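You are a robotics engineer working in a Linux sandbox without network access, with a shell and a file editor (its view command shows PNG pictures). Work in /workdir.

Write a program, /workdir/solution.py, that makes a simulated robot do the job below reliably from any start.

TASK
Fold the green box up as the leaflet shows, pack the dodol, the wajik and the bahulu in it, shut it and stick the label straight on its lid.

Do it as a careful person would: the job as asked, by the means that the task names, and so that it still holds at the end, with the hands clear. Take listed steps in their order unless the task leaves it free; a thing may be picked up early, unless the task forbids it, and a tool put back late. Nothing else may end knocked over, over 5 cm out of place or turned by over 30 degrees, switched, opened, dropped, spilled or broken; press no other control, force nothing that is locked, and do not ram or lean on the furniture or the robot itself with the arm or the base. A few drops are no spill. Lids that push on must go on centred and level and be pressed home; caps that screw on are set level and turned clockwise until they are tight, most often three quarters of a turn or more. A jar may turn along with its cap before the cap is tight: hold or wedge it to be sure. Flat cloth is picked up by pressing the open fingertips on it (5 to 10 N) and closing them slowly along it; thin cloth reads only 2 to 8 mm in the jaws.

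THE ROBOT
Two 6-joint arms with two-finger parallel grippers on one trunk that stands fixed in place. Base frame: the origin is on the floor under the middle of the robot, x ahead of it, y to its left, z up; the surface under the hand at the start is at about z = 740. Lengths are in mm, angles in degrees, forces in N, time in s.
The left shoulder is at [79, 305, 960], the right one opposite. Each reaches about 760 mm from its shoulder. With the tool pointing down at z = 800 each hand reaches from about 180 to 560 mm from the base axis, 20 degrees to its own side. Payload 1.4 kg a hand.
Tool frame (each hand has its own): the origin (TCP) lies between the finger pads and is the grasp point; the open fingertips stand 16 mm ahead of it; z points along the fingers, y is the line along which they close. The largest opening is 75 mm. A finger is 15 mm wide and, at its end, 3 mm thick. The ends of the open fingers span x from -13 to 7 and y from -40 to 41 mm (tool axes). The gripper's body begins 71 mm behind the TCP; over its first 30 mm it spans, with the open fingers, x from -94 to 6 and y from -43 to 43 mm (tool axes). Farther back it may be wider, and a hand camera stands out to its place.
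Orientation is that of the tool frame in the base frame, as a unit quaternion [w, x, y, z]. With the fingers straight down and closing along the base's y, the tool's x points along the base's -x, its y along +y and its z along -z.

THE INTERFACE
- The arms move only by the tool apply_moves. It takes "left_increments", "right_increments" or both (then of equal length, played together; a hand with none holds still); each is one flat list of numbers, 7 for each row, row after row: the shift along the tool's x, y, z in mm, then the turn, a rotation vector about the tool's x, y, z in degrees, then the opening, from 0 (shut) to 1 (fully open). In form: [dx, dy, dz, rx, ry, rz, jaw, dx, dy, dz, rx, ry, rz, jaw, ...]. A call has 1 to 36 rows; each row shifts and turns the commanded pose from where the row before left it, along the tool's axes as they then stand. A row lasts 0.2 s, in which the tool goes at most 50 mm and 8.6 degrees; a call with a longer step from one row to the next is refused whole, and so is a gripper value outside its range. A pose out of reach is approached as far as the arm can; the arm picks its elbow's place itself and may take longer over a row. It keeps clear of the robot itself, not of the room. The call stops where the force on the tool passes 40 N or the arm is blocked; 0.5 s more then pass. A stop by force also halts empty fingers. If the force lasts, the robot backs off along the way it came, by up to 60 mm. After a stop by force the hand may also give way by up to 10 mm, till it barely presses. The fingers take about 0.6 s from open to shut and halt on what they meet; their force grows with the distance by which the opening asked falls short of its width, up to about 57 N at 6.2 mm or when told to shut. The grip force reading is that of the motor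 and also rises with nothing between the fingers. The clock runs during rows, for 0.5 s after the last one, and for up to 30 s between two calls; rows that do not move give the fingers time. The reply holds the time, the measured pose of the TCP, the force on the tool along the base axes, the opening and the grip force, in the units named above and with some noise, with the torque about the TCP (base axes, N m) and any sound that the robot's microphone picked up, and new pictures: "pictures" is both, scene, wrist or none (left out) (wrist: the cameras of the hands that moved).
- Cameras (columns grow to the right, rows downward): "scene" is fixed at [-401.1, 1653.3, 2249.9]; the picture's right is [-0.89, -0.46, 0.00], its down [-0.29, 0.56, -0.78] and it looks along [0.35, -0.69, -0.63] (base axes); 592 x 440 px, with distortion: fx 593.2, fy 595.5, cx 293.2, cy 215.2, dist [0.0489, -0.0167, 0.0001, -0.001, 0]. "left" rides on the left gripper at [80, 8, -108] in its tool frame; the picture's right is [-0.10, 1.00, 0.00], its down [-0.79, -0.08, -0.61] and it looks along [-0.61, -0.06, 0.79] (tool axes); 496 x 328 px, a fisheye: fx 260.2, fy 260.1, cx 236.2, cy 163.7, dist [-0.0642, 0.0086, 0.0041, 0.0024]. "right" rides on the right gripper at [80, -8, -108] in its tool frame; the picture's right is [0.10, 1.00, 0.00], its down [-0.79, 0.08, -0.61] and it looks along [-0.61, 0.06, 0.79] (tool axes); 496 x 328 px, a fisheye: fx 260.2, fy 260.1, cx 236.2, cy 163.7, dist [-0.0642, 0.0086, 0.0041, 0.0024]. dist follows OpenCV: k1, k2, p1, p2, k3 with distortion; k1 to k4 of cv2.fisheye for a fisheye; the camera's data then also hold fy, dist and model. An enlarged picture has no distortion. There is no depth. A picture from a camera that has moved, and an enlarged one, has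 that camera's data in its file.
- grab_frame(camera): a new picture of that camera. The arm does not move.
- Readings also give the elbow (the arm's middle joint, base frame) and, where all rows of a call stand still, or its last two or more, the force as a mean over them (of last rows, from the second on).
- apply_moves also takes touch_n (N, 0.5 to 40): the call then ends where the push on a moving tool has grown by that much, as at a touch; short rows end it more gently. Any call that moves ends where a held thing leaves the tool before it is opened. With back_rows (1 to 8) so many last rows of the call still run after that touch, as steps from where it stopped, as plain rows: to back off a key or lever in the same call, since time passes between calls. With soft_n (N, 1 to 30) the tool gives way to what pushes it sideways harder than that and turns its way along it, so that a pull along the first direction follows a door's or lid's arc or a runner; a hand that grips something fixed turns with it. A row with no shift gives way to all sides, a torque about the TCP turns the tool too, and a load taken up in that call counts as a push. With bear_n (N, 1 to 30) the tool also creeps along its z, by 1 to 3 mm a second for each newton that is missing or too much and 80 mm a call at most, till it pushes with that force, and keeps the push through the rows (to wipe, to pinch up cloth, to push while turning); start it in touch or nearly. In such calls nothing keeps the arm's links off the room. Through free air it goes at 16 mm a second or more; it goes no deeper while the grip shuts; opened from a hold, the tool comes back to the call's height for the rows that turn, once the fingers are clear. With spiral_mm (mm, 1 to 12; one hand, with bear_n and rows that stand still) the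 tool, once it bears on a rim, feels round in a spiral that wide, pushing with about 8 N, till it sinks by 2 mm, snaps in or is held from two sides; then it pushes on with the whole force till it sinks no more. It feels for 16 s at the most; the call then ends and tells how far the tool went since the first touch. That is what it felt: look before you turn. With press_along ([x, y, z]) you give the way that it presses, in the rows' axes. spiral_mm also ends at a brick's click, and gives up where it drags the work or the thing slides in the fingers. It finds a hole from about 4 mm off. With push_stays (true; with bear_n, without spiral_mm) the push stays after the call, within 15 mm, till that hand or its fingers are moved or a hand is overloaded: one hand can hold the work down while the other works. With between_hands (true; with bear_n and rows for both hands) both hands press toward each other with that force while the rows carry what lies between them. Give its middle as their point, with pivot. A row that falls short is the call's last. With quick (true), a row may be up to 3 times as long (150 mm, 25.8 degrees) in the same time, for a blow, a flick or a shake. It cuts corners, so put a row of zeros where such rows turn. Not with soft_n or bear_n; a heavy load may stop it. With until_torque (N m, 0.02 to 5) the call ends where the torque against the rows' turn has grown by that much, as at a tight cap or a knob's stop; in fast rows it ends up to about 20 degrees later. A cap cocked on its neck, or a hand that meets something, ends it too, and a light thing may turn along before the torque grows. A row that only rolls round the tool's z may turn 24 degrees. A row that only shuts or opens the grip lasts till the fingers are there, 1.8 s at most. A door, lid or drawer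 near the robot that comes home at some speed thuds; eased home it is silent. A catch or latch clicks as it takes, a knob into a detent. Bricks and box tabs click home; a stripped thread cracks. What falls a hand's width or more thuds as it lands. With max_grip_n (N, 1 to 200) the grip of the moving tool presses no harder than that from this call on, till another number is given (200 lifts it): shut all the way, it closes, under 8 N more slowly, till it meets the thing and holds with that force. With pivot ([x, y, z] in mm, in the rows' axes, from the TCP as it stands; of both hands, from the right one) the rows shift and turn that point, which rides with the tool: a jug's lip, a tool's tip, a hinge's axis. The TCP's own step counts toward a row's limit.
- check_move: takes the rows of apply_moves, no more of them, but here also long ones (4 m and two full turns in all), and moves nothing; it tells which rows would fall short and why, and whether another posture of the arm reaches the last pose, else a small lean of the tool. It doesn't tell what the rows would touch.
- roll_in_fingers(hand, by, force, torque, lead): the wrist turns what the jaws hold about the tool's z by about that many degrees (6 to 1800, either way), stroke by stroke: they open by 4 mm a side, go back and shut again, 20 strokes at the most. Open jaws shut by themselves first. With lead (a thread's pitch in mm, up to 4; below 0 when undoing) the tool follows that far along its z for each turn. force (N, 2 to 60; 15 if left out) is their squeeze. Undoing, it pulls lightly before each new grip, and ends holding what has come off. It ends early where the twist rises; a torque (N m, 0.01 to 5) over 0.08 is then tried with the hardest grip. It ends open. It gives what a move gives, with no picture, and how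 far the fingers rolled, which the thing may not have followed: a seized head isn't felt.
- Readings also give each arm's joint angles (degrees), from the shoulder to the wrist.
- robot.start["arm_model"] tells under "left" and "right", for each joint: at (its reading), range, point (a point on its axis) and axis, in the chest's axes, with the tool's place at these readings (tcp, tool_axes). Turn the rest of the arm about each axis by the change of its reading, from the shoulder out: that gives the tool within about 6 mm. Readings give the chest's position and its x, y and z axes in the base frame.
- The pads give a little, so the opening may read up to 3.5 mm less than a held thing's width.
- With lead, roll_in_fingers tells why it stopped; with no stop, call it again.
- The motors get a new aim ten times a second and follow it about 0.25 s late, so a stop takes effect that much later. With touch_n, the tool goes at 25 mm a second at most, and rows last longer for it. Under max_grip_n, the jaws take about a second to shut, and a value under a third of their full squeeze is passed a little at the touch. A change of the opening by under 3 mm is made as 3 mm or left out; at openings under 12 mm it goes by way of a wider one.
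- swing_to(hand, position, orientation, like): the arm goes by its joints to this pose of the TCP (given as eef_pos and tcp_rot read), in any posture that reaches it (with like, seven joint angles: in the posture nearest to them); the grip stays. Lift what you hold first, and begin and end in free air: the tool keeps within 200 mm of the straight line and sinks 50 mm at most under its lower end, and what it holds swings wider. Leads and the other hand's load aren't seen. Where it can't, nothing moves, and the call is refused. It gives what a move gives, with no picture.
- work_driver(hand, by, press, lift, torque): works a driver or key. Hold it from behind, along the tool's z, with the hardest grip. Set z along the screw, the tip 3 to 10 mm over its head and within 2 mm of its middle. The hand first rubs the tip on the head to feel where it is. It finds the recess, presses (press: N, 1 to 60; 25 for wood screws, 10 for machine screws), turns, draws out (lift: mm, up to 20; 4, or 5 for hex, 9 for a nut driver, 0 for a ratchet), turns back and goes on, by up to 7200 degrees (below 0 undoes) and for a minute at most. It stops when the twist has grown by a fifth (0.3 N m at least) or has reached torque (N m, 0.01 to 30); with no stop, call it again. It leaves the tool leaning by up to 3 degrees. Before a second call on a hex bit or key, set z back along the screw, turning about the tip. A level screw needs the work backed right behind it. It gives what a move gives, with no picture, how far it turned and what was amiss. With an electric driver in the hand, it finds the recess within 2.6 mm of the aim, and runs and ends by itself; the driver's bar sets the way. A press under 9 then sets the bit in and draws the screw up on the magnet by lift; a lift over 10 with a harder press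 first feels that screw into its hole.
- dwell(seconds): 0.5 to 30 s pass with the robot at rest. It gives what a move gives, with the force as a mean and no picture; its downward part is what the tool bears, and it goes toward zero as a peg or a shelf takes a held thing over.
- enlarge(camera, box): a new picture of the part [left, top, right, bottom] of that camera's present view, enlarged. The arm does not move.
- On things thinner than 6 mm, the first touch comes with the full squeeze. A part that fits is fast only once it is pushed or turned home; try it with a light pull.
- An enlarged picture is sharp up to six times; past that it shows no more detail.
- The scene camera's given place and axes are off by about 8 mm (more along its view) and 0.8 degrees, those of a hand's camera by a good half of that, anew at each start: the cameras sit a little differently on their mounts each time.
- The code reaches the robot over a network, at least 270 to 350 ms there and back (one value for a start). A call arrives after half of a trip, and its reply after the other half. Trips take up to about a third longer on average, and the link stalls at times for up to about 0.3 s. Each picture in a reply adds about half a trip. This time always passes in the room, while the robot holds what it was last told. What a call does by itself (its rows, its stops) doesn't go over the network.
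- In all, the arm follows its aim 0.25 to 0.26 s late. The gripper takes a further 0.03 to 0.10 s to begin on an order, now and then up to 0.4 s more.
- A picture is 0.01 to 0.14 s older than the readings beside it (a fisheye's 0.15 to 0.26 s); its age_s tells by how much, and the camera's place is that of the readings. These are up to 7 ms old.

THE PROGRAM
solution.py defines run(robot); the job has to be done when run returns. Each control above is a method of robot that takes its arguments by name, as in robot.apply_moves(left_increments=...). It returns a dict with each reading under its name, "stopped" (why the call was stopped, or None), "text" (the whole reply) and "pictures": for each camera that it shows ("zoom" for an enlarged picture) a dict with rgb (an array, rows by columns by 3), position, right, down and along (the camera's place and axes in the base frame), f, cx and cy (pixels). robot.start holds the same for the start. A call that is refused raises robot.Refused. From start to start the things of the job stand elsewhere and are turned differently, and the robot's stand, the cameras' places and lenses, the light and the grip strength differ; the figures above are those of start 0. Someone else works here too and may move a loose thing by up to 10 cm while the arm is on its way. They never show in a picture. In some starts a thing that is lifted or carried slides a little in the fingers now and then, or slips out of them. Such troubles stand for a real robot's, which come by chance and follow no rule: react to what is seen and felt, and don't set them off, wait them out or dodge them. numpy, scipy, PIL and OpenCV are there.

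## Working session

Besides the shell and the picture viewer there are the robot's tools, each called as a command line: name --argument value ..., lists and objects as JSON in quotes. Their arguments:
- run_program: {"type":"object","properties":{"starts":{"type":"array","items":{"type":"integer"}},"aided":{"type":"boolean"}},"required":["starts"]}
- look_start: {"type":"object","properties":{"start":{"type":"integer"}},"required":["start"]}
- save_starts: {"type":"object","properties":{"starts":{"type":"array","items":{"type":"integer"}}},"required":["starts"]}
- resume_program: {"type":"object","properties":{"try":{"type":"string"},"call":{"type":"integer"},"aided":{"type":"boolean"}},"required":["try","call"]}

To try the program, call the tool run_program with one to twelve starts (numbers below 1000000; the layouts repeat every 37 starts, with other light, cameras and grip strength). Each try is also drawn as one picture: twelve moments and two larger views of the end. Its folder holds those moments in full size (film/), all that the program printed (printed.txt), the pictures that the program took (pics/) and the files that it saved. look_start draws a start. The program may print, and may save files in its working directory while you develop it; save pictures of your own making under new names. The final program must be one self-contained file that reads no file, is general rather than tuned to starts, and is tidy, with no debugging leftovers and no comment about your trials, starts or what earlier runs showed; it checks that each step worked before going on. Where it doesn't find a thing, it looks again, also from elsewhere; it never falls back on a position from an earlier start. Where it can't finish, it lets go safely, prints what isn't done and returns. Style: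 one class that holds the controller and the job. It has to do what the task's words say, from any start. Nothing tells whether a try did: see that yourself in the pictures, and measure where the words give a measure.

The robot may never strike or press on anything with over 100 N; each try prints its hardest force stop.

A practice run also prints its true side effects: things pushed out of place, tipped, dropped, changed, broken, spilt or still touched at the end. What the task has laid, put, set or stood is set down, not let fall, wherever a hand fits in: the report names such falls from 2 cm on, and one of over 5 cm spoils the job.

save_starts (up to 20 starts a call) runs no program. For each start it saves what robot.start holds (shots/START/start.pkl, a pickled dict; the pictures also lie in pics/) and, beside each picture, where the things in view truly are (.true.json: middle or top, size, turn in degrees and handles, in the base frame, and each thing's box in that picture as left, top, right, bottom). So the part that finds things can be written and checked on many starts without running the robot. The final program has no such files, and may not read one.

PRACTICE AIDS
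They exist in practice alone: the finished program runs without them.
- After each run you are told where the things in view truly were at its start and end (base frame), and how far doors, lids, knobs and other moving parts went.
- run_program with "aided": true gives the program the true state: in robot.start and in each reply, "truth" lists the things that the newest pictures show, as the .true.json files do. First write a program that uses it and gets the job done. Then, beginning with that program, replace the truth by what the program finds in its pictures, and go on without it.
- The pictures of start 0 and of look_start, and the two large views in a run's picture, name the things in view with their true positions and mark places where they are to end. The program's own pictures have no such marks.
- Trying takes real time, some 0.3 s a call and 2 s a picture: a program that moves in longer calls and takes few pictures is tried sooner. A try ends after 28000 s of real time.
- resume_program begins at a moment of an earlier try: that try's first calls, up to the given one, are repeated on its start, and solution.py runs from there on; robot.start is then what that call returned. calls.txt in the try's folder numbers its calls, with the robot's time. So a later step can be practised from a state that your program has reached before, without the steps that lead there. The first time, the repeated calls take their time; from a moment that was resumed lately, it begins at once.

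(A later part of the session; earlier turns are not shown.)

```bash
cd /workdir; sed -i 's/w\[2\] < 9 and/w[2] < 6.5 and/; s/3.5 if "top"/5 if "top"/' sim/par.py; sed -i 's/spot, lean = choices((18, 27), (19, 25, 31))/spot, lean = choices((28, 36), (19, 25, 31))/' src/40_fold.py; ./mk.sh x6
cat > sim/s2.py <<'E'
from tr import *
state, place, n = eval(sys.argv[1]), eval(sys.argv[2]), int(sys.argv[3])
p, r = fresh(9, state, place, int(os.environ.get('SEED', 0)))
for i in range(n):
    p.advance([(0, p.lock_step(os.environ.get('SIDE','left')))])
    if p.now('left top') > 70: break
keep(r)
E
cd sim; TAG=a timeout 400 python3 s2.py "dict(pre6,left_outer=50,left_inner=52,left_top=1,right_inner=25)" "(464,-57,-102)" 1; bash lg.sh a 30
```

```text
   INSPECT True {'right outer': (0, -10), 'right inner': (25, 14)}
=== lock left by left t=100.3 cost -62 along [ 0.   4.2 -9.1] box [ 468.   -51.2 -102.7] 
[49] over t=117.9 | l tip[-68.4  12.3  64.1] err[5.3 3.9 1.2] F[3.6 6.5 4.4] w62.1 g1 | r tip[157.5 -15.2   5.2] err[-1.1 -0.1  3.8] F[ 0.2 -0.9 22.7] w0 g24 B468,-67,741,-104,0 bw=82.5 fw=81.9 liw=97.3 low=77.
[50] f10 t=119.6 | l tip[-71.8   8.9  62. ] err[ 1.9  0.4 -0.9] F[ 1.6  4.6 10.3] w62.2 g2 B468,-67,741,-104,0 bw=81.8 fw=82.0 lbe=85.4 lfe=85.4 liw=101.4 low=71.4 lwt=12.3 l=-0.9 rbe=70.0 rfe=70.0 riw=4.2 rwt=
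[51] f16 t=121.2 | l tip[-71.6   9.3  61.7] err[ 2.1  0.8 -1.2] F[ 0.4  3.7 15.8] w62.3 g3 B468,-67,741,-104,0 bw=81.8 fw=82.0 lbe=85.4 lfe=85.5 liw=101.0 low=71.3 lwt=13.2 l=-0.9 rbe=70.0 rfe=70.0 riw=4.1 rwt=
[52] f22 t=122.8 | l tip[-71.2   9.9  61.7] err[ 2.5  1.4 -1.3] F[ 0.3  3.6 15.7] w62.3 g3 B469,-67,741,-104,0 bw=81.8 fw=82.0 lbe=85.4 lfe=85.5 liw=100.5 low=71.2 lwt=13.7 l=-0.9 rbe=70.0 rfe=70.0 riw=4.2 rwt=
[53] press t=124.6 | l tip[-71.5   8.9  60.4] err[ 0.2  1.5 -0.5] F[-0.8  2.4 17.4] w62.4 g3 | r tip[157.3 -14.5   5.3] err[-1.4  0.6  3.8] F[ 2.1 -1.1 22.4] w0 g24 B469,-67,741,-104,0 bw=81.8 fw=82.0 lbe=85.4 
   push [ 1.3  7.9  4.4  0.7 -1.5  0.4] of [ 2.1 13.2  7.4  1.2 -2.6  0.6]
[54] held t=129.8 | l tip[-68.3  10.7  60.2] err[ 3.4  3.3 -0.7] F[-0.8  2.6 17. ] w62.3 g3 B471,-68,741,-104,0 bw=81.8 fw=82.0 lbe=85.4 liw=99.2 low=71.1 lwt=15.0 l=-0.9 rbe=70.0 rfe=70.0 riw=4.2 rwt=-4.3 tf=2
[55] sweep t=133.2 | l tip[-51.9  -1.8  47.7] err[37.8 -1.8 -5.4] F[ 4.   4.2 10.6] w62.0 g0 | r tip[156.4 -13.9   5.3] err[-2.3  1.3  3.8] F[ 2.3 -1.1 22.1] w0 g24 B472,-67,742,-105,0 bw=82.4 fw=76.1 lbe=82.8 
[56] held t=138.4 | l tip[-72.7 -41.4  15.3] err[ 17.  -41.4 -37.8] F[1.8 2.6 5.6] w61.9 g1 B473,-67,741,-105,0 bw=79.8 lbe=76.5 lfe=69.8 liw=59.1 low=46.4 lwt=7.0 l=-1.1 rbe=70.0 rfe=69.8 riw=4.2 rwt=-4.3 tf=2
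[57] held t=143.5 | l tip[-74.3 -43.7  15. ] err[ 15.4 -43.7 -38.2] F[1.6 1.9 6.8] w61.9 g1 B473,-67,741,-105,0 bw=79.8 lbe=76.5 lfe=69.8 liw=59.1 low=46.4 lwt=7.0 l=-1.2 rbe=70.0 rfe=69.8 riw=4.2 rwt=-4.2 tf=2
[58] held t=148.7 | l tip[-75.6 -45.2  14.7] err[ 14.1 -45.1 -38.5] F[1.8 1.9 6.9] w61.9 g1 B474,-66,742,-105,0 bw=79.8 lbe=76.4 lfe=69.8 liw=59.1 low=46.4 lwt=7.0 l=-1.2 rbe=70.0 rfe=69.8 riw=4.2 rwt=-4.2 tf=2
[60] more t=155.5 | l tip[-76.3 -45.8  14.5] err[ 13.4 -45.7 -38.7] F[1.5 2.8 9.3] w61.8 g2 B474,-65,742,-105,0 bw=79.6 lbe=76.3 lfe=69.8 liw=59.1 low=46.3 lwt=7.0 l=-1.2 rbe=70.0 rfe=69.8 riw=4.1 rwt=-4.1 tf=2
   push [ 1.3  8.   4.7  1.3 -1.7  0.2]
[61] leave t=158.7 | l tip[-77.3   1.5 125. ] err[ 2.  -0.8  0.8] F[-0.5 -2.  -3.4] w62.0 g0 | r tip[153.6 -13.5   5.3] err[-5.   1.6  3.8] F[-0.1 -1.1 22. ] w0 g24 B475,-65,742,-106,0 bw=79.9 fw=4.9 lbe=76.5 l
```

```bash
cd /workdir/sim; cat film.py | cut -c1-250 | head -40; grep -E '^\[4[0-9]\]|look' out/run_start9_a/out.txt | cut -c1-300 | tail -5
```

```text
"""film.py start calls [fx,fy,fz] [f]"""
import sys, pickle; sys.path.insert(0, '/workdir/sim'); from sim import *
n = int(sys.argv[1].split("_")[0]); r = Robot(n); F = dict(pickle.load(open(f"/workdir/sim/out/run_start{sys.argv[1]}/frames.pkl", "rb"))); ims = []
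frm = eval(sys.argv[3]) if len(sys.argv) > 3 else (330, 330, 300)
for c in eval(sys.argv[2]):
    r.d.qpos[:] = F[c]; mj.mj_forward(r.m, r.d); im = r.snap(frm, f=float(sys.argv[4]) if len(sys.argv) > 4 else 480).copy(); cv2.putText(im, str(c), (4, 16), 0, .55, (255, 255, 0), 1); ims.append(im)
while len(ims) % 3: ims.append(ims[0] * 0)
cv2.imwrite('/workdir/v/f.png', np.vstack([np.hstack(ims[i:i + 3]) for i in range(0, len(ims), 3)])[..., ::-1])
  look left [46] hits 144 0.50 misfit 12 place [ 469.7  -53.4 -102. ]   0.4s
[49] over t=117.9 | l tip[-68.4  12.3  64.1] err[5.3 3.9 1.2] F[3.6 6.5 4.4] w62.1 g1 | r tip[157.5 -15.2   5.2] err[-1.1 -0.1  3.8] F[ 0.2 -0.9 22.7] w0 g24 B468,-67,741,-104,0 bw=82.5 fw=81.9 lbe=86.9 lfe=86.7 liw=97.3 low=77.0 lwt=10.6 l=-0.7 rbe=70.0 rfe=70.0 riw=4.2 rwt=-4.2 tf=21.2
  look left [64] hits 275 0.75 misfit 204 place [ 480.3  -50.4 -104.7] NEW front=80(5)~2.5 lfe=75(70)~2.5 lo=48(46)~1.6 lt=1(7)~3.0 li=52(59)~12.0 ri=13(17)~2.2 0.5s
  look left [66] NONE 1.4s
  look right [69] hits 437 0.71 misfit 45 place [ 482.   -57.7 -107.2] NEW lfe=73(70)~1.9 lo=45(46)~1.7 lt=2(7)~2.9 li=63(59)~3.3 ro=-10(-13)~1.2 rt=-6(-9)~1.8 ri=14(18)~2.3 1.4s
```

```bash
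cd /workdir; cat >> ex/x2.py <<'E'
def split(s, job, phase, **o):
    ways = job.step.phases[phase]
    for k, w in enumerate(ways): job.step.phases[f'{phase}{k}'] = [w]; s.play(job, f'{phase}{k}', **o)
E
sed -i "s/s.play(job, 'over'); f =/split(s, job, 'over'); f =/" ex/x6.py; ./mk.sh x6; cd sim;  TAG=a timeout 400 python3 s2.py "dict(pre6,left_outer=50,left_inner=52,left_top=1,right_inner=25)" "(340,-40,-90)" 1; grep -v look out/run_start9_a/out.txt | sed -E 's/ (bw|rbe|rfe|riw|rwt|l|tf|lfe|lbe)=[-0-9.]+//g; s/\| r tip[^B]*//' | cut -c1-200 | tail -22
```

```text
=== lock left by left t=100.3 cost -58 along [ 0.   3.3 -9.5] box [338.9 -38.9 -90.2] 
[49] over0 t=113.8 | l tip[-200.4    4.5  103. ] err[-0.7  0.7  0.1] F[-1.3  0.5  5.4] w62.0 g0 B335,-50,741,-89,0 fw=78.9 liw=52.1 low=44.0 lwt=1.0
[50] over1 t=115.0 | l tip[-179.8    3.5  103. ] err[-0.2 -0.4  0.2] F[-6.7 -6.5  0.9] w62.0 g0 B335,-50,741,-89,0 fw=78.9 liw=52.1 low=44.0 lwt=1.0
[51] over2 t=116.6 | l tip[-133.5    4.6  108.7] err[1.3 0.6 0.2] F[-7.8 -6.3  0.3] w62.0 g0 B335,-50,741,-89,0 fw=77.7 liw=61.7 low=60.9 lwt=3.0
[52] over3 t=118.1 | l tip[-101.6    4.1  101.3] err[-0.2 -0.1 -0.6] F[-8.3 -5.7  0. ] w62.0 g0 B335,-50,741,-89,0 fw=78.0 liw=72.0 low=73.7 lwt=5.2
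[53] over4 t=119.3 | l tip[-90.4   4.1  89.4] err[-1.2 -0.2 -0.9] F[-8.5 -5.6  2. ] w62.0 g0 B335,-50,741,-89,0 fw=78.2 liw=83.6 low=77.2 lwt=7.7
[54] over5 t=120.5 | l tip[-77.9   7.8  71.4] err[-5.5 -4.6 -2.7] F[-8.4 -5.8  2.8] w62.0 g0 B335,-50,741,-89,0 fw=79.0 liw=100.2 low=81.4 lwt=11.2
[55] over6 t=121.9 | l tip[-74.9   8.2  65. ] err[ 0.9  1.1 -0. ] F[5.3 5.4 6.9] w62.0 g0 B335,-50,741,-89,0 fw=80.1 liw=104.0 low=81.8 lwt=12.9
[56] f10 t=123.5 | l tip[-74.3   8.3  64.6] err[ 1.5  1.2 -0.4] F[ 3.7  5.  11.9] w62.1 g1 B335,-50,741,-89,0 fw=80.1 liw=102.6 low=81.7 lwt=14.5
[57] f16 t=125.2 | l tip[-73.4   8.4  64.2] err[ 2.3  1.4 -0.8] F[ 2.4  3.7 18.4] w62.2 g2 B336,-51,741,-89,0 fw=80.1 liw=101.0 low=81.7 lwt=16.2
[58] f22 t=126.8 | l tip[-72.1   8.4  63.7] err[ 3.7  1.4 -1.3] F[ 1.1  2.6 23.8] w62.3 g3 B336,-51,741,-89,0 fw=80.1 liw=100.2 low=81.6 lwt=17.8
[59] press t=128.6 | l tip[-42.4 -14.   26.7] err[ 31.4 -19.9 -36.4] F[-0.7  2.7 11.7] w61.7 g3 B335,-51,741,-89,0 fw=81.1 liw=130.3 low=89.9 lwt=20.3
   push [ 1.1  9.1  4.6 -0.7 -2.4  0.4] of [ 1.1  9.1  4.6 -0.7 -2.4  0.4]
[60] held t=133.8 | l tip[-39.9 -16.   25.1] err[ 33.9 -22.  -38. ] F[-0.6  3.1 11.1] w61.8 g2 B334,-50,741,-88,0 fw=80.8 liw=127.8 low=89.9 lwt=20.9
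[61] sweep t=137.2 | l tip[-37.5 -24.8  16.9] err[ 54.4 -23.2 -39.4] F[11.  10.1  0.5] w61.6 g3 B330,-48,741,-87,0 fw=65.5 liw=102.3 low=86.2 lwt=15.1
[62] held t=142.4 | l tip[-38.9 -25.2  16.9] err[ 53.1 -23.6 -39.4] F[10.9  9.2  0.6] w61.7 g3 B330,-47,741,-87,0 fw=65.6 liw=101.9 low=86.2 lwt=15.1
[63] held t=147.5 | l tip[-40.1 -25.8  16.4] err[ 51.9 -24.2 -39.9] F[10.5  9.5  0.6] w61.7 g3 B329,-45,741,-87,0 fw=65.7 liw=101.8 low=86.2 lwt=15.0
[64] held t=152.7 | l tip[-41.2 -26.3  16.1] err[ 50.7 -24.7 -40.2] F[10.   8.8  1.1] w61.7 g3 B329,-44,741,-87,0 fw=65.7 liw=100.9 low=85.7 lwt=14.9
[66] more t=159.5 | l tip[-41.7 -26.1  15.8] err[ 50.3 -24.5 -40.5] F[9.2 9.4 5. ] w61.6 g3 B329,-43,741,-87,0 fw=65.7 liw=99.3 low=85.3 lwt=14.4
   push [ 1.3 10.2  5.4 -0.1 -3.4  0.3]
[67] leave t=162.5 | l tip[-80.1  -0.4 127. ] err[ 0.5 -0.7 -0. ] F[ 0.1 -0.5 -4.2] w62.0 g0 B327,-42,741,-87,0 fw=78.3 liw=74.0 low=47.0 lwt=9.2
```

```bash
cd /workdir; ls *.png v/*.png 2>/dev/null | head -60; python3 - <<'E'
import cv2,numpy as np
a=cv2.imread('shots/3/pics/000_left.png'); b=cv2.imread('runs/028_start13/pics/272_zoom.png'); print(a.shape,b.shape)
a=cv2.resize(a,None,fx=1.6,fy=1.6); b=cv2.resize(b,(int(b.shape[1]*a.shape[0]/b.shape[0]),a.shape[0]))
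g=lambda x:np.uint8(255*(x/255.)**.55)
cv2.imwrite('v/m.png',np.hstack([g(a),g(b)]))
E
```

```text
v/a.png
v/b.png
v/f.png
v/g.png
v/m.png
(328, 496, 3) (444, 592, 3)
```

View /workdir/v/m.png

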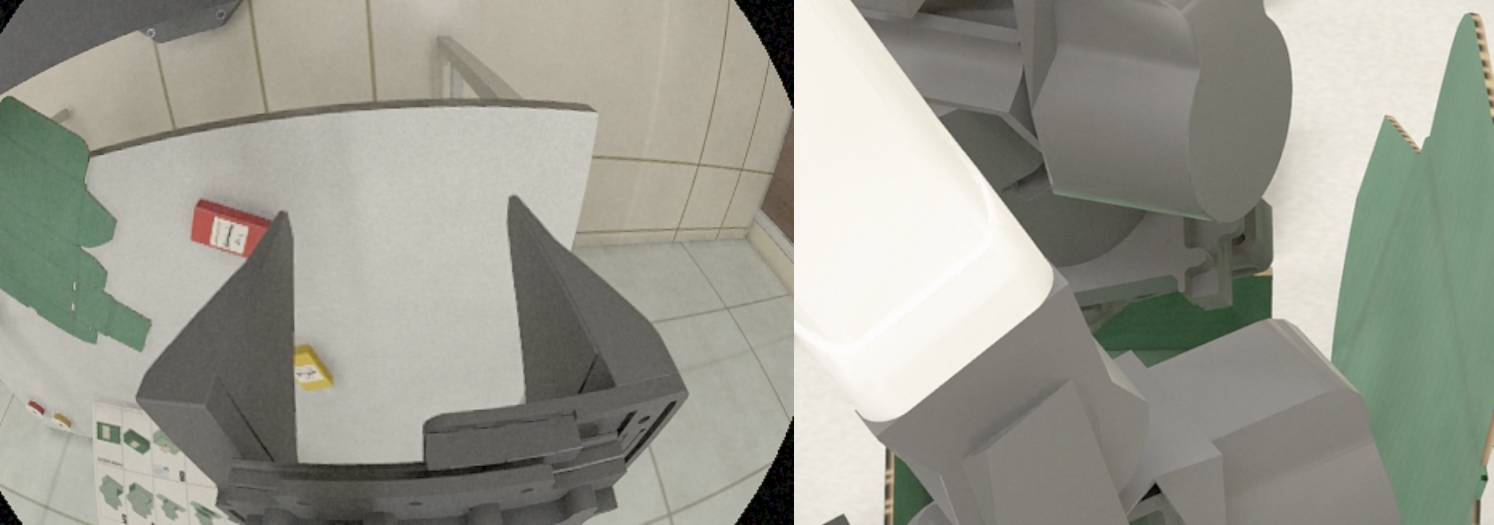

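```bash
cd /workdir
PYTHONPATH=. python3 - <<'E'
from ed import edit
edit('40_fold.py', (('    def roll_step(self','    def flap_steps(self'), '''    def roll_step(self, side):
        """One finger rolls the inner wall in and the other backs the outer wall. The hand then leans
        along the wall till its palm bears on the wall's top, and presses the tabs home."""
        name, outer = side + " inner", side + " outer"
        panel, fold, start = self.panels[name], self.flap_angle(name), self.angles[outer]
        spot, lean, tilt, low = choices((0, 16), (20, 30, 40), (25, 15), (49, 54))

        def leaning(a):
            return aimed(-Z * cos(a[:, None]) + Y * sin(a[:, None]), -Y)

        def at(a, bent, radius, jaw, share, force, clear=0, up=0, **more):
            angles = {outer: a, **self.flap_at(name, bent)}
            frame = self.folded(angles)[name]
            point = carry(frame, panel.hinge * X + panel.way * radius + Y * spot[:, None])
            tip = np.array([6.3, -SIDE[side] * (jaw / 2 + 2.7 * (a + bent < 170)), 0])
            goal = placed(spin(panel.axis, -tilt * share) @ leaning(lean), point + panel.way * clear + Z * up, tip)
            return to(goal, jaw=jaw, angles=angles, at=tip, force=frame[:3, 2] * force * 0.4 * (1 if jaw > 50 else Z), **more)

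        def palm(up, jaw, force, **more):
            goal = placed(leaning(low), panel.way * 95 - 32 * Y + Z * (WALL + 4 + up), PALM)
            return to(goal, jaw=jaw, angles={}, at=PALM, force=(0.15 * Y - Z) * force, **more)

        step = self.step(
            "roll " + side, self.roll, abs(lean - 30) / 4 + (25 - tilt) / 3, self.side_wall(side), True,
            above=[at(start, fold, 38, 66, 1, 0, 14, 45)],
            over=[at(start, fold, 38, 66, 1, 0, 14), at((start + 80) / 2, fold + 8, 38, 66, 1, 1.5), at(80, max(fold + 16, 60), 38, 66, 1, 2.5),
                  at(85, max(fold + 20, 80), 38, 66, 1, 4), at(88, 100, 38, 66, 1, 5)],
            down=[at(90, 104, 38, 46, 1, 5, rows=3), at(90, 120, 38, 43, 0.6, 5, rows=2), at(90, 136, 40, 37, 0.3, 5, rows=2),
                  at(90, 152, 40, 28, 0, 5, rows=2), at(90, 166, 44, 20, 0, 4, rows=2), to(jaw=0, rows=4)],
            lean=[at(90, 174, 46, 18, 0, 2, rows=3), palm(8, 18, 0, rows=4), to(jaw=0, rows=6)],
            press=[palm(8, 14, 0, rows=3), palm(0, 14, 4, rows=2), palm(0, 14, RIDGE_PRESS, rows=5)],
            leave=[palm(0, 14, 0, rows=4), palm(4, 30, 0, rows=2), palm(75, 30, 0)])
        step.after = {outer: 90, **self.flap_at(name, 180)}
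        step.mishaps = [{outer: 51, side + " top": top, name: 72} for top in (12, 35, 50)]
        return self.steadied(step, side)

    def roll(self, job):
        self.begin(job)
        self.hold(job)
        for phase in ("over", "down", "lean", "press", "leave"):
            self.play(job, phase, max_grip_n=200)
        self.end(job)

'''),
('''[(rank, self.roll_step, side, deep) for rank, deep in ((0, 48), (1, 36)) if self.flap_angle(side + " inner") < 170]''','''[(0, self.roll_step, side)] * int(self.flap_angle(side + " inner") < 170)'''))
edit('01_const.py', ("# For each joint: how far its motor","PALM = np.array([5.0, 0, -83])\n\n# For each joint: how far its motor"))
E
python3 - <<'E'
import re
t=open('/workdir/ex/x2.py').read(); a=t.index('def _roll'); b=t.index('Dev.inspect = _inspect'); open('/workdir/ex/x2.py','w').write(t[:a]+t[b:])
E
./mk.sh x2; cat > /tmp/t1.py <<'E'
exec(open('/workdir/ckl.py').read()); import builtins
P=builtins.print
p=ck('028_start13',19); st=p.roll_step('left'); P(st.gaps['left'], len(st.forces))
k=np.argmax(-st.forces[:,2]); P('tip',st.goals[:2,k,:3,3], st.goals[0,5,:3,1], st.at[0,5])
for h in HANDS:
  a=p.arms[h]
  for yaw in (-130,-110,-90,-70,-50):
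    P(h,yaw)
    for x in (300,350,400,450,500):
        row=''
        for y in range(150,-251,-50):
            B=planar(x,y,yaw); js=p.variants(st,h,B,0,24); best=0
            for j in js:
                q,_=p.motor_angles(h,B@st.goals[j.index,k]); push=p.torques(a,q,B[:3,:3]@st.forces[k],st.at[j.index,k])
                lag=norm((p.chain(a,q+push*(SOFTNESS+GIVE))[0]-p.chain(a,q)[0])[:3,3]); best=max(best,28*98/lag)
            row+='%4d'%best if best else '   .'
        P('  ',x,row)
E
timeout 300 python3 /tmp/t1.py
```

```text
[-18. -18. -18. -18. -18. -18. -18. -18. -18. -18. -18. -18. -18. -18. -18. -18. -18. -18. -18. -18. -18. -18. -18. -18.] 21
tip [[-95.  34.  16.]
 [-95.  38.  22.]] [-1.  0. -0.] [  6. -33.   0.]
left -130
   300    .   .   .   .   .   .   .   .   .
   350    .   .   .   .   .   .   .   .   .
   400    .   .   .   .   .   .   .   .   .
   450    .   .   .   .   .   .   .   .   .
   500    .   .   .   .   .   .   .   .   .
left -110
   300    .   .   .   .   .   .   .   .   .
   350    .   .   .   .   .   .   .   .   .
   400    .   .   .   .   .   .   .   .   .
   450    .   .   .   .   .   .   .   .   .
   500    .   .   .   .   .   .   .   .   .
left -90
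   300    .   .   .   .   .   .   .   .   .
   350    .   .   .   .   .   .   .   .   .
   400    .   .   .   .   .   .   .   .   .
   450    .   .   .   .   .   .   .   .   .
   500    .   .   .   .   .   .   .   .   .
left -70
   300    .   .   .   .   .   .   .   .   .
   350    .   .   .   .   .   .   .   .   .
   400    .   .   .   .   .   .   .   .   .
   450    .   .   .   .   .   .   .   .   .
   500    .   .   .   .   .   .   .   .   .
left -50
   300    .   .   .   .   .   .   .   .   .
   350    .   .   .   .   .   .   .   .   .
   400    .   .   .   .   .   .   .   .   .
   450    .   .   .   .   .   .   .   .   .
   500    .   .   .   .   .   .   .   .   .
right -130
   300    .   .   .   .   .   .   .   .   .
   350    .   .   .   .   .   .   .   .   .
   400    .   .   .   .   .   .   .   .   .
   450    .   .   .   .   .   .   .   .   .
   500    .   .   .   .   .   .   .   .   .
right -110
   300    .   .   .   .   .   .   .   .   .
   350    .   .   .   .   .   .   .   .   .
   400    .   .   .   .   .   .   .   .   .
   450    .   .   .   .   .   .   .   .   .
   500    .   .   .   .   .   .   .   .   .
right -90
   300    .   .   .   .   .   .   .   .   .
   350    .   .   .   .   .   .   .   .   .
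   400    .   .   .   .   .   .   .   .   .
   450    .   .   .   .   .   .   .   .   .
   500    .   .   .   .   .   .   .   .   .
right -70
   300    .   .   .   .   .   .   .   .   .
   350    .   .   .   .   .   .   .   .   .
   400    .   .   .   .   .   .   .   .   .
   450    .   .   .   .   .   .   .   .   .
   500    .   .   .   .   .   .   .   .   .
right -50
   300    .   .   .   .   .   .   .   .   .
   350    .   .   .   .   .   .   .   .   .
   400    .   .   .   .   .   .   .   .   .
   450    .   .   .   .   .   .   .   .   .
   500    .   .   .   .   .   .   .   .   .
```

```bash
cd /workdir; sed -i 's/return to(goal, jaw=jaw, angles={}, at=PALM/return to(goal, jaw=jaw, angles={outer: 0, **self.flap_at(name, 0)}, at=PALM/' src/40_fold.py; ./mk.sh x2; timeout 500 python3 /tmp/t1.py
```

```text
[-6. -6. -6. -6. -6. -6. -6. -6. -6. -6. -6. -6. -6. -6. -6. -6. -6. -6. -6. -6. -6. -6. -6. -6.] 21
tip [[-95.  34.  16.]
 [-95.  38.  22.]] [-1.  0. -0.] [  6. -33.   0.]
left -130
   300    .   .   .   .   .   .   .   .   .
   350    .   .   .   .   .   .   .   .   .
   400    .   .   .   .   .   .   .   .   .
   450    .   .   .   .   .   .   .   .   .
   500    .   .   .   .   .   .   .   .   .
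left -110
   300    .   .   .   .   .   .   .   .   .
   350    .   .   .   .   .   .   .   .   .
   400    .   .   .   .   .   .   .   .   .
   450    .   .   .   .   .   .   .   .   .
   500    .   .   .   .   .   .   .   .   .
left -90
   300    .   .   .   .   .   .   .   .   .
   350    .   .   .   .   .   .   .   .   .
   400    .   .   .   .   .   .   .   .   .
   450    .   .   .   .   .   .   .   .   .
   500    .   .   .   .   .   .   .   .   .
left -70
   300    .   .   .   .   .   .   .   .   .
   350    .   .   .   .   .   .   .   .   .
   400    .   .   .   .   .   .   .   .   .
   450    .   .   .   .   .   .   .   .   .
   500    .   .   .   .   .   .   .   .   .
left -50
   300    .   .   .   .   .   .   .   .   .
   350    .   .   .   .   .   .   .   .   .
   400    .   .   .   .   .   .   .   .   .
   450    .   .   .   .   .   .   .   .   .
   500    .   .   .   .   .   .   .   .   .
right -130
   300    .   .   .   .   .   .   .   .   .
   350    .   .   .   .   .   .   .   .   .
   400    .   .   .   .   .   .   .   .   .
   450    .   .   .   .   .   .   .   .   .
   500    .   .   .   .   .   .   .   .   .
right -110
   300    .   .   .   .   .   .   .   .   .
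   350    .   .   .   .   .   .   .   .   .
   400    .   .   .   .   .   .   .   .   .
   450    .   .   .   .   .   .   .   .   .
   500    .   .   .   .   .   .   .   .   .
right -90
   300    .   .   .   .   .   .   .   .   .
   350    .   .   .   .   .   .   .   .   .
   400    .   .   .   .   .   .   .   .   .
   450    .   .   .   .   .   .   .   .   .
   500    .   .   .   .   .   .   .   .   .
right -70
   300    .   .   .   .   .   .   .   .   .
   350    .   .   .   .   .   .   .   .   .
   400    .   .   .   .   .   .   .   .   .
   450    .   .   .   .   .   .   .   .   .
   500    .   .   .   .   .   .   .   .   .
right -50
   300    .   .   .   .   .   .   .   .   .
   350    .   .   .   .   .   .   .   .   .
   400    .   .   .   .   .   .   .   .   .
   450    .   .   .   .   .   .   .   .   .
   500    .   .   .   .   .   .   .   .   .
```

```bash
cd /workdir; cat > /tmp/t2.py <<'E'
exec(open('/workdir/ckl.py').read()); import builtins
P=builtins.print
p=ck('028_start13',19); st=p.roll_step('left')
for k,slabs in enumerate(st.slabs):
    g={n:p.gap(p.hand_balls('left',st.goals[:,k],st.jaws[:,k]),{n:slabs[n]},st.touch) for n in slabs}
    P(k,{n:(int(v.min()),int(v.max())) for n,v in g.items() if v.min()<3})
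E
timeout 100 python3 /tmp/t2.py
```

```text
0 {}
1 {}
2 {}
3 {}
4 {}
5 {}
6 {}
7 {'left wing': (2, 58)}
8 {'left wing': (2, 58)}
9 {}
10 {'lid': (2, 54), 'left wing': (0, 57)}
11 {'lid': (2, 54), 'left wing': (0, 58)}
12 {'lid': (0, 54), 'left wing': (0, 57)}
13 {'left front ear': (1, 1)}
14 {'left front ear': (1, 1)}
15 {'left front ear': (1, 1)}
16 {'left front ear': (-6, -6)}
17 {'left front ear': (-6, -6)}
18 {'left front ear': (-6, -6)}
19 {'left front ear': (-2, -2)}
20 {}
```

```bash
cd /workdir; sed -i 's/angles={outer: 0, \*\*self.flap_at(name, 0)}, at=PALM/angles={outer: 0, **self.flap_at(name, 0), "front": 90}, at=PALM/; s/Z \* (WALL + 4 + up), PALM/Z * (WALL + 5 + up), PALM/' src/40_fold.py; ./mk.sh x2; timeout 100 python3 /tmp/t2.py | tail -8; timeout 500 python3 /tmp/t1.py
```

```text
13 {}
14 {}
15 {}
16 {'left front ear': (2, 2)}
17 {'left front ear': (2, 2)}
18 {'left front ear': (2, 2)}
19 {}
20 {}
[ 3.  3.  3.  3.  3.  3.  3.  3.  3.  3.  3.  3. -0. -0. -0. -0.  3.  3.  3.  3.  3.  3.  3.  3.] 21
tip [[-95.  34.  17.]
 [-95.  38.  23.]] [-1.  0. -0.] [  6. -33.   0.]
left -130
   300    .  23  22  20  18  17  15  14  13
   350   21  21  19  18  17  15  14  13  12
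   400   20  19  17  16  15  14  13  12  11
   450   16  17  16  15  14  13  12  11   .
   500    .  15  14  13  13   .   .   .   .
left -110
   300    .   .   .   .  21  19  18  16  15
   350    .  22  21  20  19  17  16  15  13
   400   20  19  19  18  17  16  15  13  12
   450   18  17  17  16  15  14  13  12  11
   500    .  15  15  14  13  13  12  11   .
left -90
   300    .   .   .   .   .   .   .   .   .
   350    .   .  23  23  22  20  19  17  16
   400    .  20  21  20  19  18  17  16  14
   450   19  19  19  18  17  16  15  14   .
   500    .  17  16  16  15  14  14  13   .
left -70
   300    .   .   .   .   .   .   .   .   .
   350    .   .   .  29   .   .   .   .   .
   400    .   .  26  25  24  22  20  19   .
   450   21  21  22  21  20  19  18  17   .
   500   19  19  19  19  18  17  16   .   .
left -50
   300    .   .   .   .   .   .   .   .   .
   350    .   .   .   .   .   .   .   .   .
   400    .   .  35  33  30  27  24   .   .
   450    .  28  28  27  25  23   .   .   .
   500   24  24  24  23  22  20   .   .   .
right -130
   300    .   .   .   .   .   .   .  34  35
   350    .   .   .   .   .   .   .   .  28
   400    .   .   .   .   .   .   .   .   .
   450    .   .   .   .   .   .   .   .   .
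   500    .   .   .   .   .   .   .   .   .
right -110
   300    .   .   .   .   .   .  30  31  31
   350    .   .   .   .   .   .  25  26  27
   400    .   .   .   .   .   .   .  22  23
   450    .   .   .   .   .   .   .   .  20
   500    .   .   .   .   .   .   .   .   .
right -90
   300    .   .   .   .   .   .   .   .   .
   350    .   .   .   .   .  22  24  25  25
   400    .   .   .   .   .  20  21  22  23
   450    .   .   .   .   .   .  18  19  20
   500    .   .   .   .   .   .  16  17  17
right -70
   300    .   .   .   .   .   .   .   .   .
   350    .   .   .   .  20  22   .   .   .
   400    .   .   .  17  18  20  21  23  24
   450    .   .   .   .  16  18  19  20  21
   500    .   .   .   .  15  16  17  18  19
right -50
   300    .   .   .   .   .   .   .   .   .
   350    .   .   .  18  19   .   .   .   .
   400    .   .   .  17  19  21  23  25  27
   450    .   .  14  16  17  19  20  22  24
   500    .   .  13  14  16  17  18  20  21
```

```bash
cd /workdir; sed -i 's/force=(0.15 \* Y - Z) \* force/force=(0.28 * Y - Z) * force/' src/40_fold.py
cat > ex/x6.py <<'E'
SNAP = '^(roll).*:(lean|press|leave)'
def clicks(s): return vars(s.robot).get('clicks', 0)
def _roll(s, job):
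    s.begin(job); s.hold(job); h = job.hand; c = clicks(s); a = s.arms[h]
    for phase in ('over', 'down', 'lean'): s.play(job, phase, max_grip_n=200)
    ways = job.step.phases['press']; job.step.phases['touch'] = ways[:2]; s.play(job, 'touch'); job.step.phases['press'] = ways[2:]
    f = job.place[:3, :3] @ ways[-1]['force']; f = f / abs(f[2])
    for n in (9, 14): s.move({h: to(force=f * n, rows=4)}); s.state(f'f{n}', h)
    s.play(job, 'press'); say('   push', a.push, 'of', s.torques(a, a.q, a.effort[:3], a.effort[3:6]), 'along', s.where(h)[:3, 2] @ job.place[:3, :3] * 100)
    def probe(tag, f):
        if clicks(s) == c:
            try: f()
            except Snag as e: say('SNAG', e)
            s.state(tag, h)
    probe('held', lambda: s.wait(10))
    probe('light', lambda: s.move({h: to(jaw=0, rows=10)}, max_grip_n=4))
    def bear(n):
        way = inv(a.told)[:3, :3] @ unit(a.told[:3, 3] - s.read_pose(h)[:3, 3])
        s.reply = s.robot.apply_moves(**{h + '_increments': [0, 0, 0, 0, 0, 0, 0] * 30}, bear_n=n, press_along=way.tolist(), push_stays=True)
        say('   BEAR', ' / '.join(l for l in s.reply['text'].split('\n') if not re.match('(left|right|chest|truth)', l))[:400])
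    if not SIM(s):
        probe('bear', lambda: bear(30)); probe('held', lambda: s.wait(8))
        probe('hard', lambda: s.move({h: to(jaw=0, rows=5)}, max_grip_n=200))
    s.play(job, 'leave', max_grip_n=200); s.end(job)
Dev.roll = _roll
def probe(p):
    for _ in range(3):
        step = p.roll_step('left'); job = p.arrange(step, p.box)
        p.advance([(0, step)])
        if job: break
    p.state('end')
def run(robot):
    p = resumed(robot, '/workdir/runs/028_start13/ck19_call234.pkl')
    try: probe(p)
    except Exception: say(traceback.format_exc())
E
./mk.sh x6; sed -i 's/p.lock_step(/p.roll_step(/' sim/s2.py; timeout 100 python3 smoke.py runs/028_start13/ck19_call234.pkl 600 | cut -c1-150;  cd sim;  TAG=a timeout 400 python3 s2.py "dict(pre6,left_outer=50,left_inner=52,left_top=1,right_inner=25)" "(464,-57,-102)" 1; grep -v look out/run_start9_a/out.txt | sed -E 's/ (bw|rbe|rfe|riw|rwt|l|tf|lfe|lbe)=[-0-9.]+//g; s/\| r tip[^B]*//' | cut -c1-200 | tail -22
```

```text
Traceback (most recent call last):
  File "<string>", line 2646, in run
  File "<string>", line 2641, in probe
  File "<string>", line 1978, in advance
Snag: no step can be done with the box where it is


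   INSPECT True {'right outer': (0, -10), 'right inner': (25, 14)}Traceback (most recent call last):
  File "/workdir/sim/s2.py", line 5, in <module>
    p.advance([(0, p.roll_step(os.environ.get('SIDE','left')))])
    ~~~~~~~~~^^^^^^^^^^^^^^^^^^^^^^^^^^^^^^^^^^^^^^^^^^^^^^^^^^^
  File "/workdir/sim/out/run_start9_a/prog.py", line 1978, in advance
    raise Snag("no step can be done with the box where it is")
prog.Snag: no step can be done with the box where it is
```

```bash
cd /workdir; ls; ls runs | tail -15; wc -l src/*.py
```

```text
an1.py
an10.py
an11.py
an12.py
an2.py
an20.py
an3.py
an4.py
an5.py
an6.py
an7.py
an8.py
an9.py
an9.txt
blk.py
cal9.pkl
ck.sh
ckl.py
diag.py
dr.sh
dry.py
e1.py
e10.py
e11.py
e2.py
e3.py
e4.py
e5.py
e6.py
e7.py
e8.py
e9.py
ed.py
ex
feas.py
lay.py
lib0.py
lib1.py
m1.py
m2.py
m3.py
m4.py
m5.py
m6.py
m6b.py
m7.py
m8.py
many.sh
maps.py
maps2.py
mk.sh
mont.py
pics
pst.py
runs
sh.sh
shots
sim
sm.sh
smoke.py
solution.py
src
src_027
src_old026
src_pre_e2
st.sh
start0
stat.py
t1.py
t2.py
t3.py
t4.py
t5.py
t6.py
t7.py
t8.py
v
vis0.py
vw.py
027_start2
027_start21
027_start3
027_start5
027_start9
028_start0
028_start13
028_start15
028_start2
028_start21
028_start24
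028_start3
028_start5
028_start7
028_start9
   157 src/00_head.py
   111 src/01_const.py
   246 src/10_arm.py
   168 src/15_room.py
   429 src/20_vision.py
   171 src/25_things.py
   285 src/30_plan.py
   427 src/40_fold.py
   412 src/50_pack.py
    61 src/60_work.py
     4 src/99_run.py
  2471 total
```

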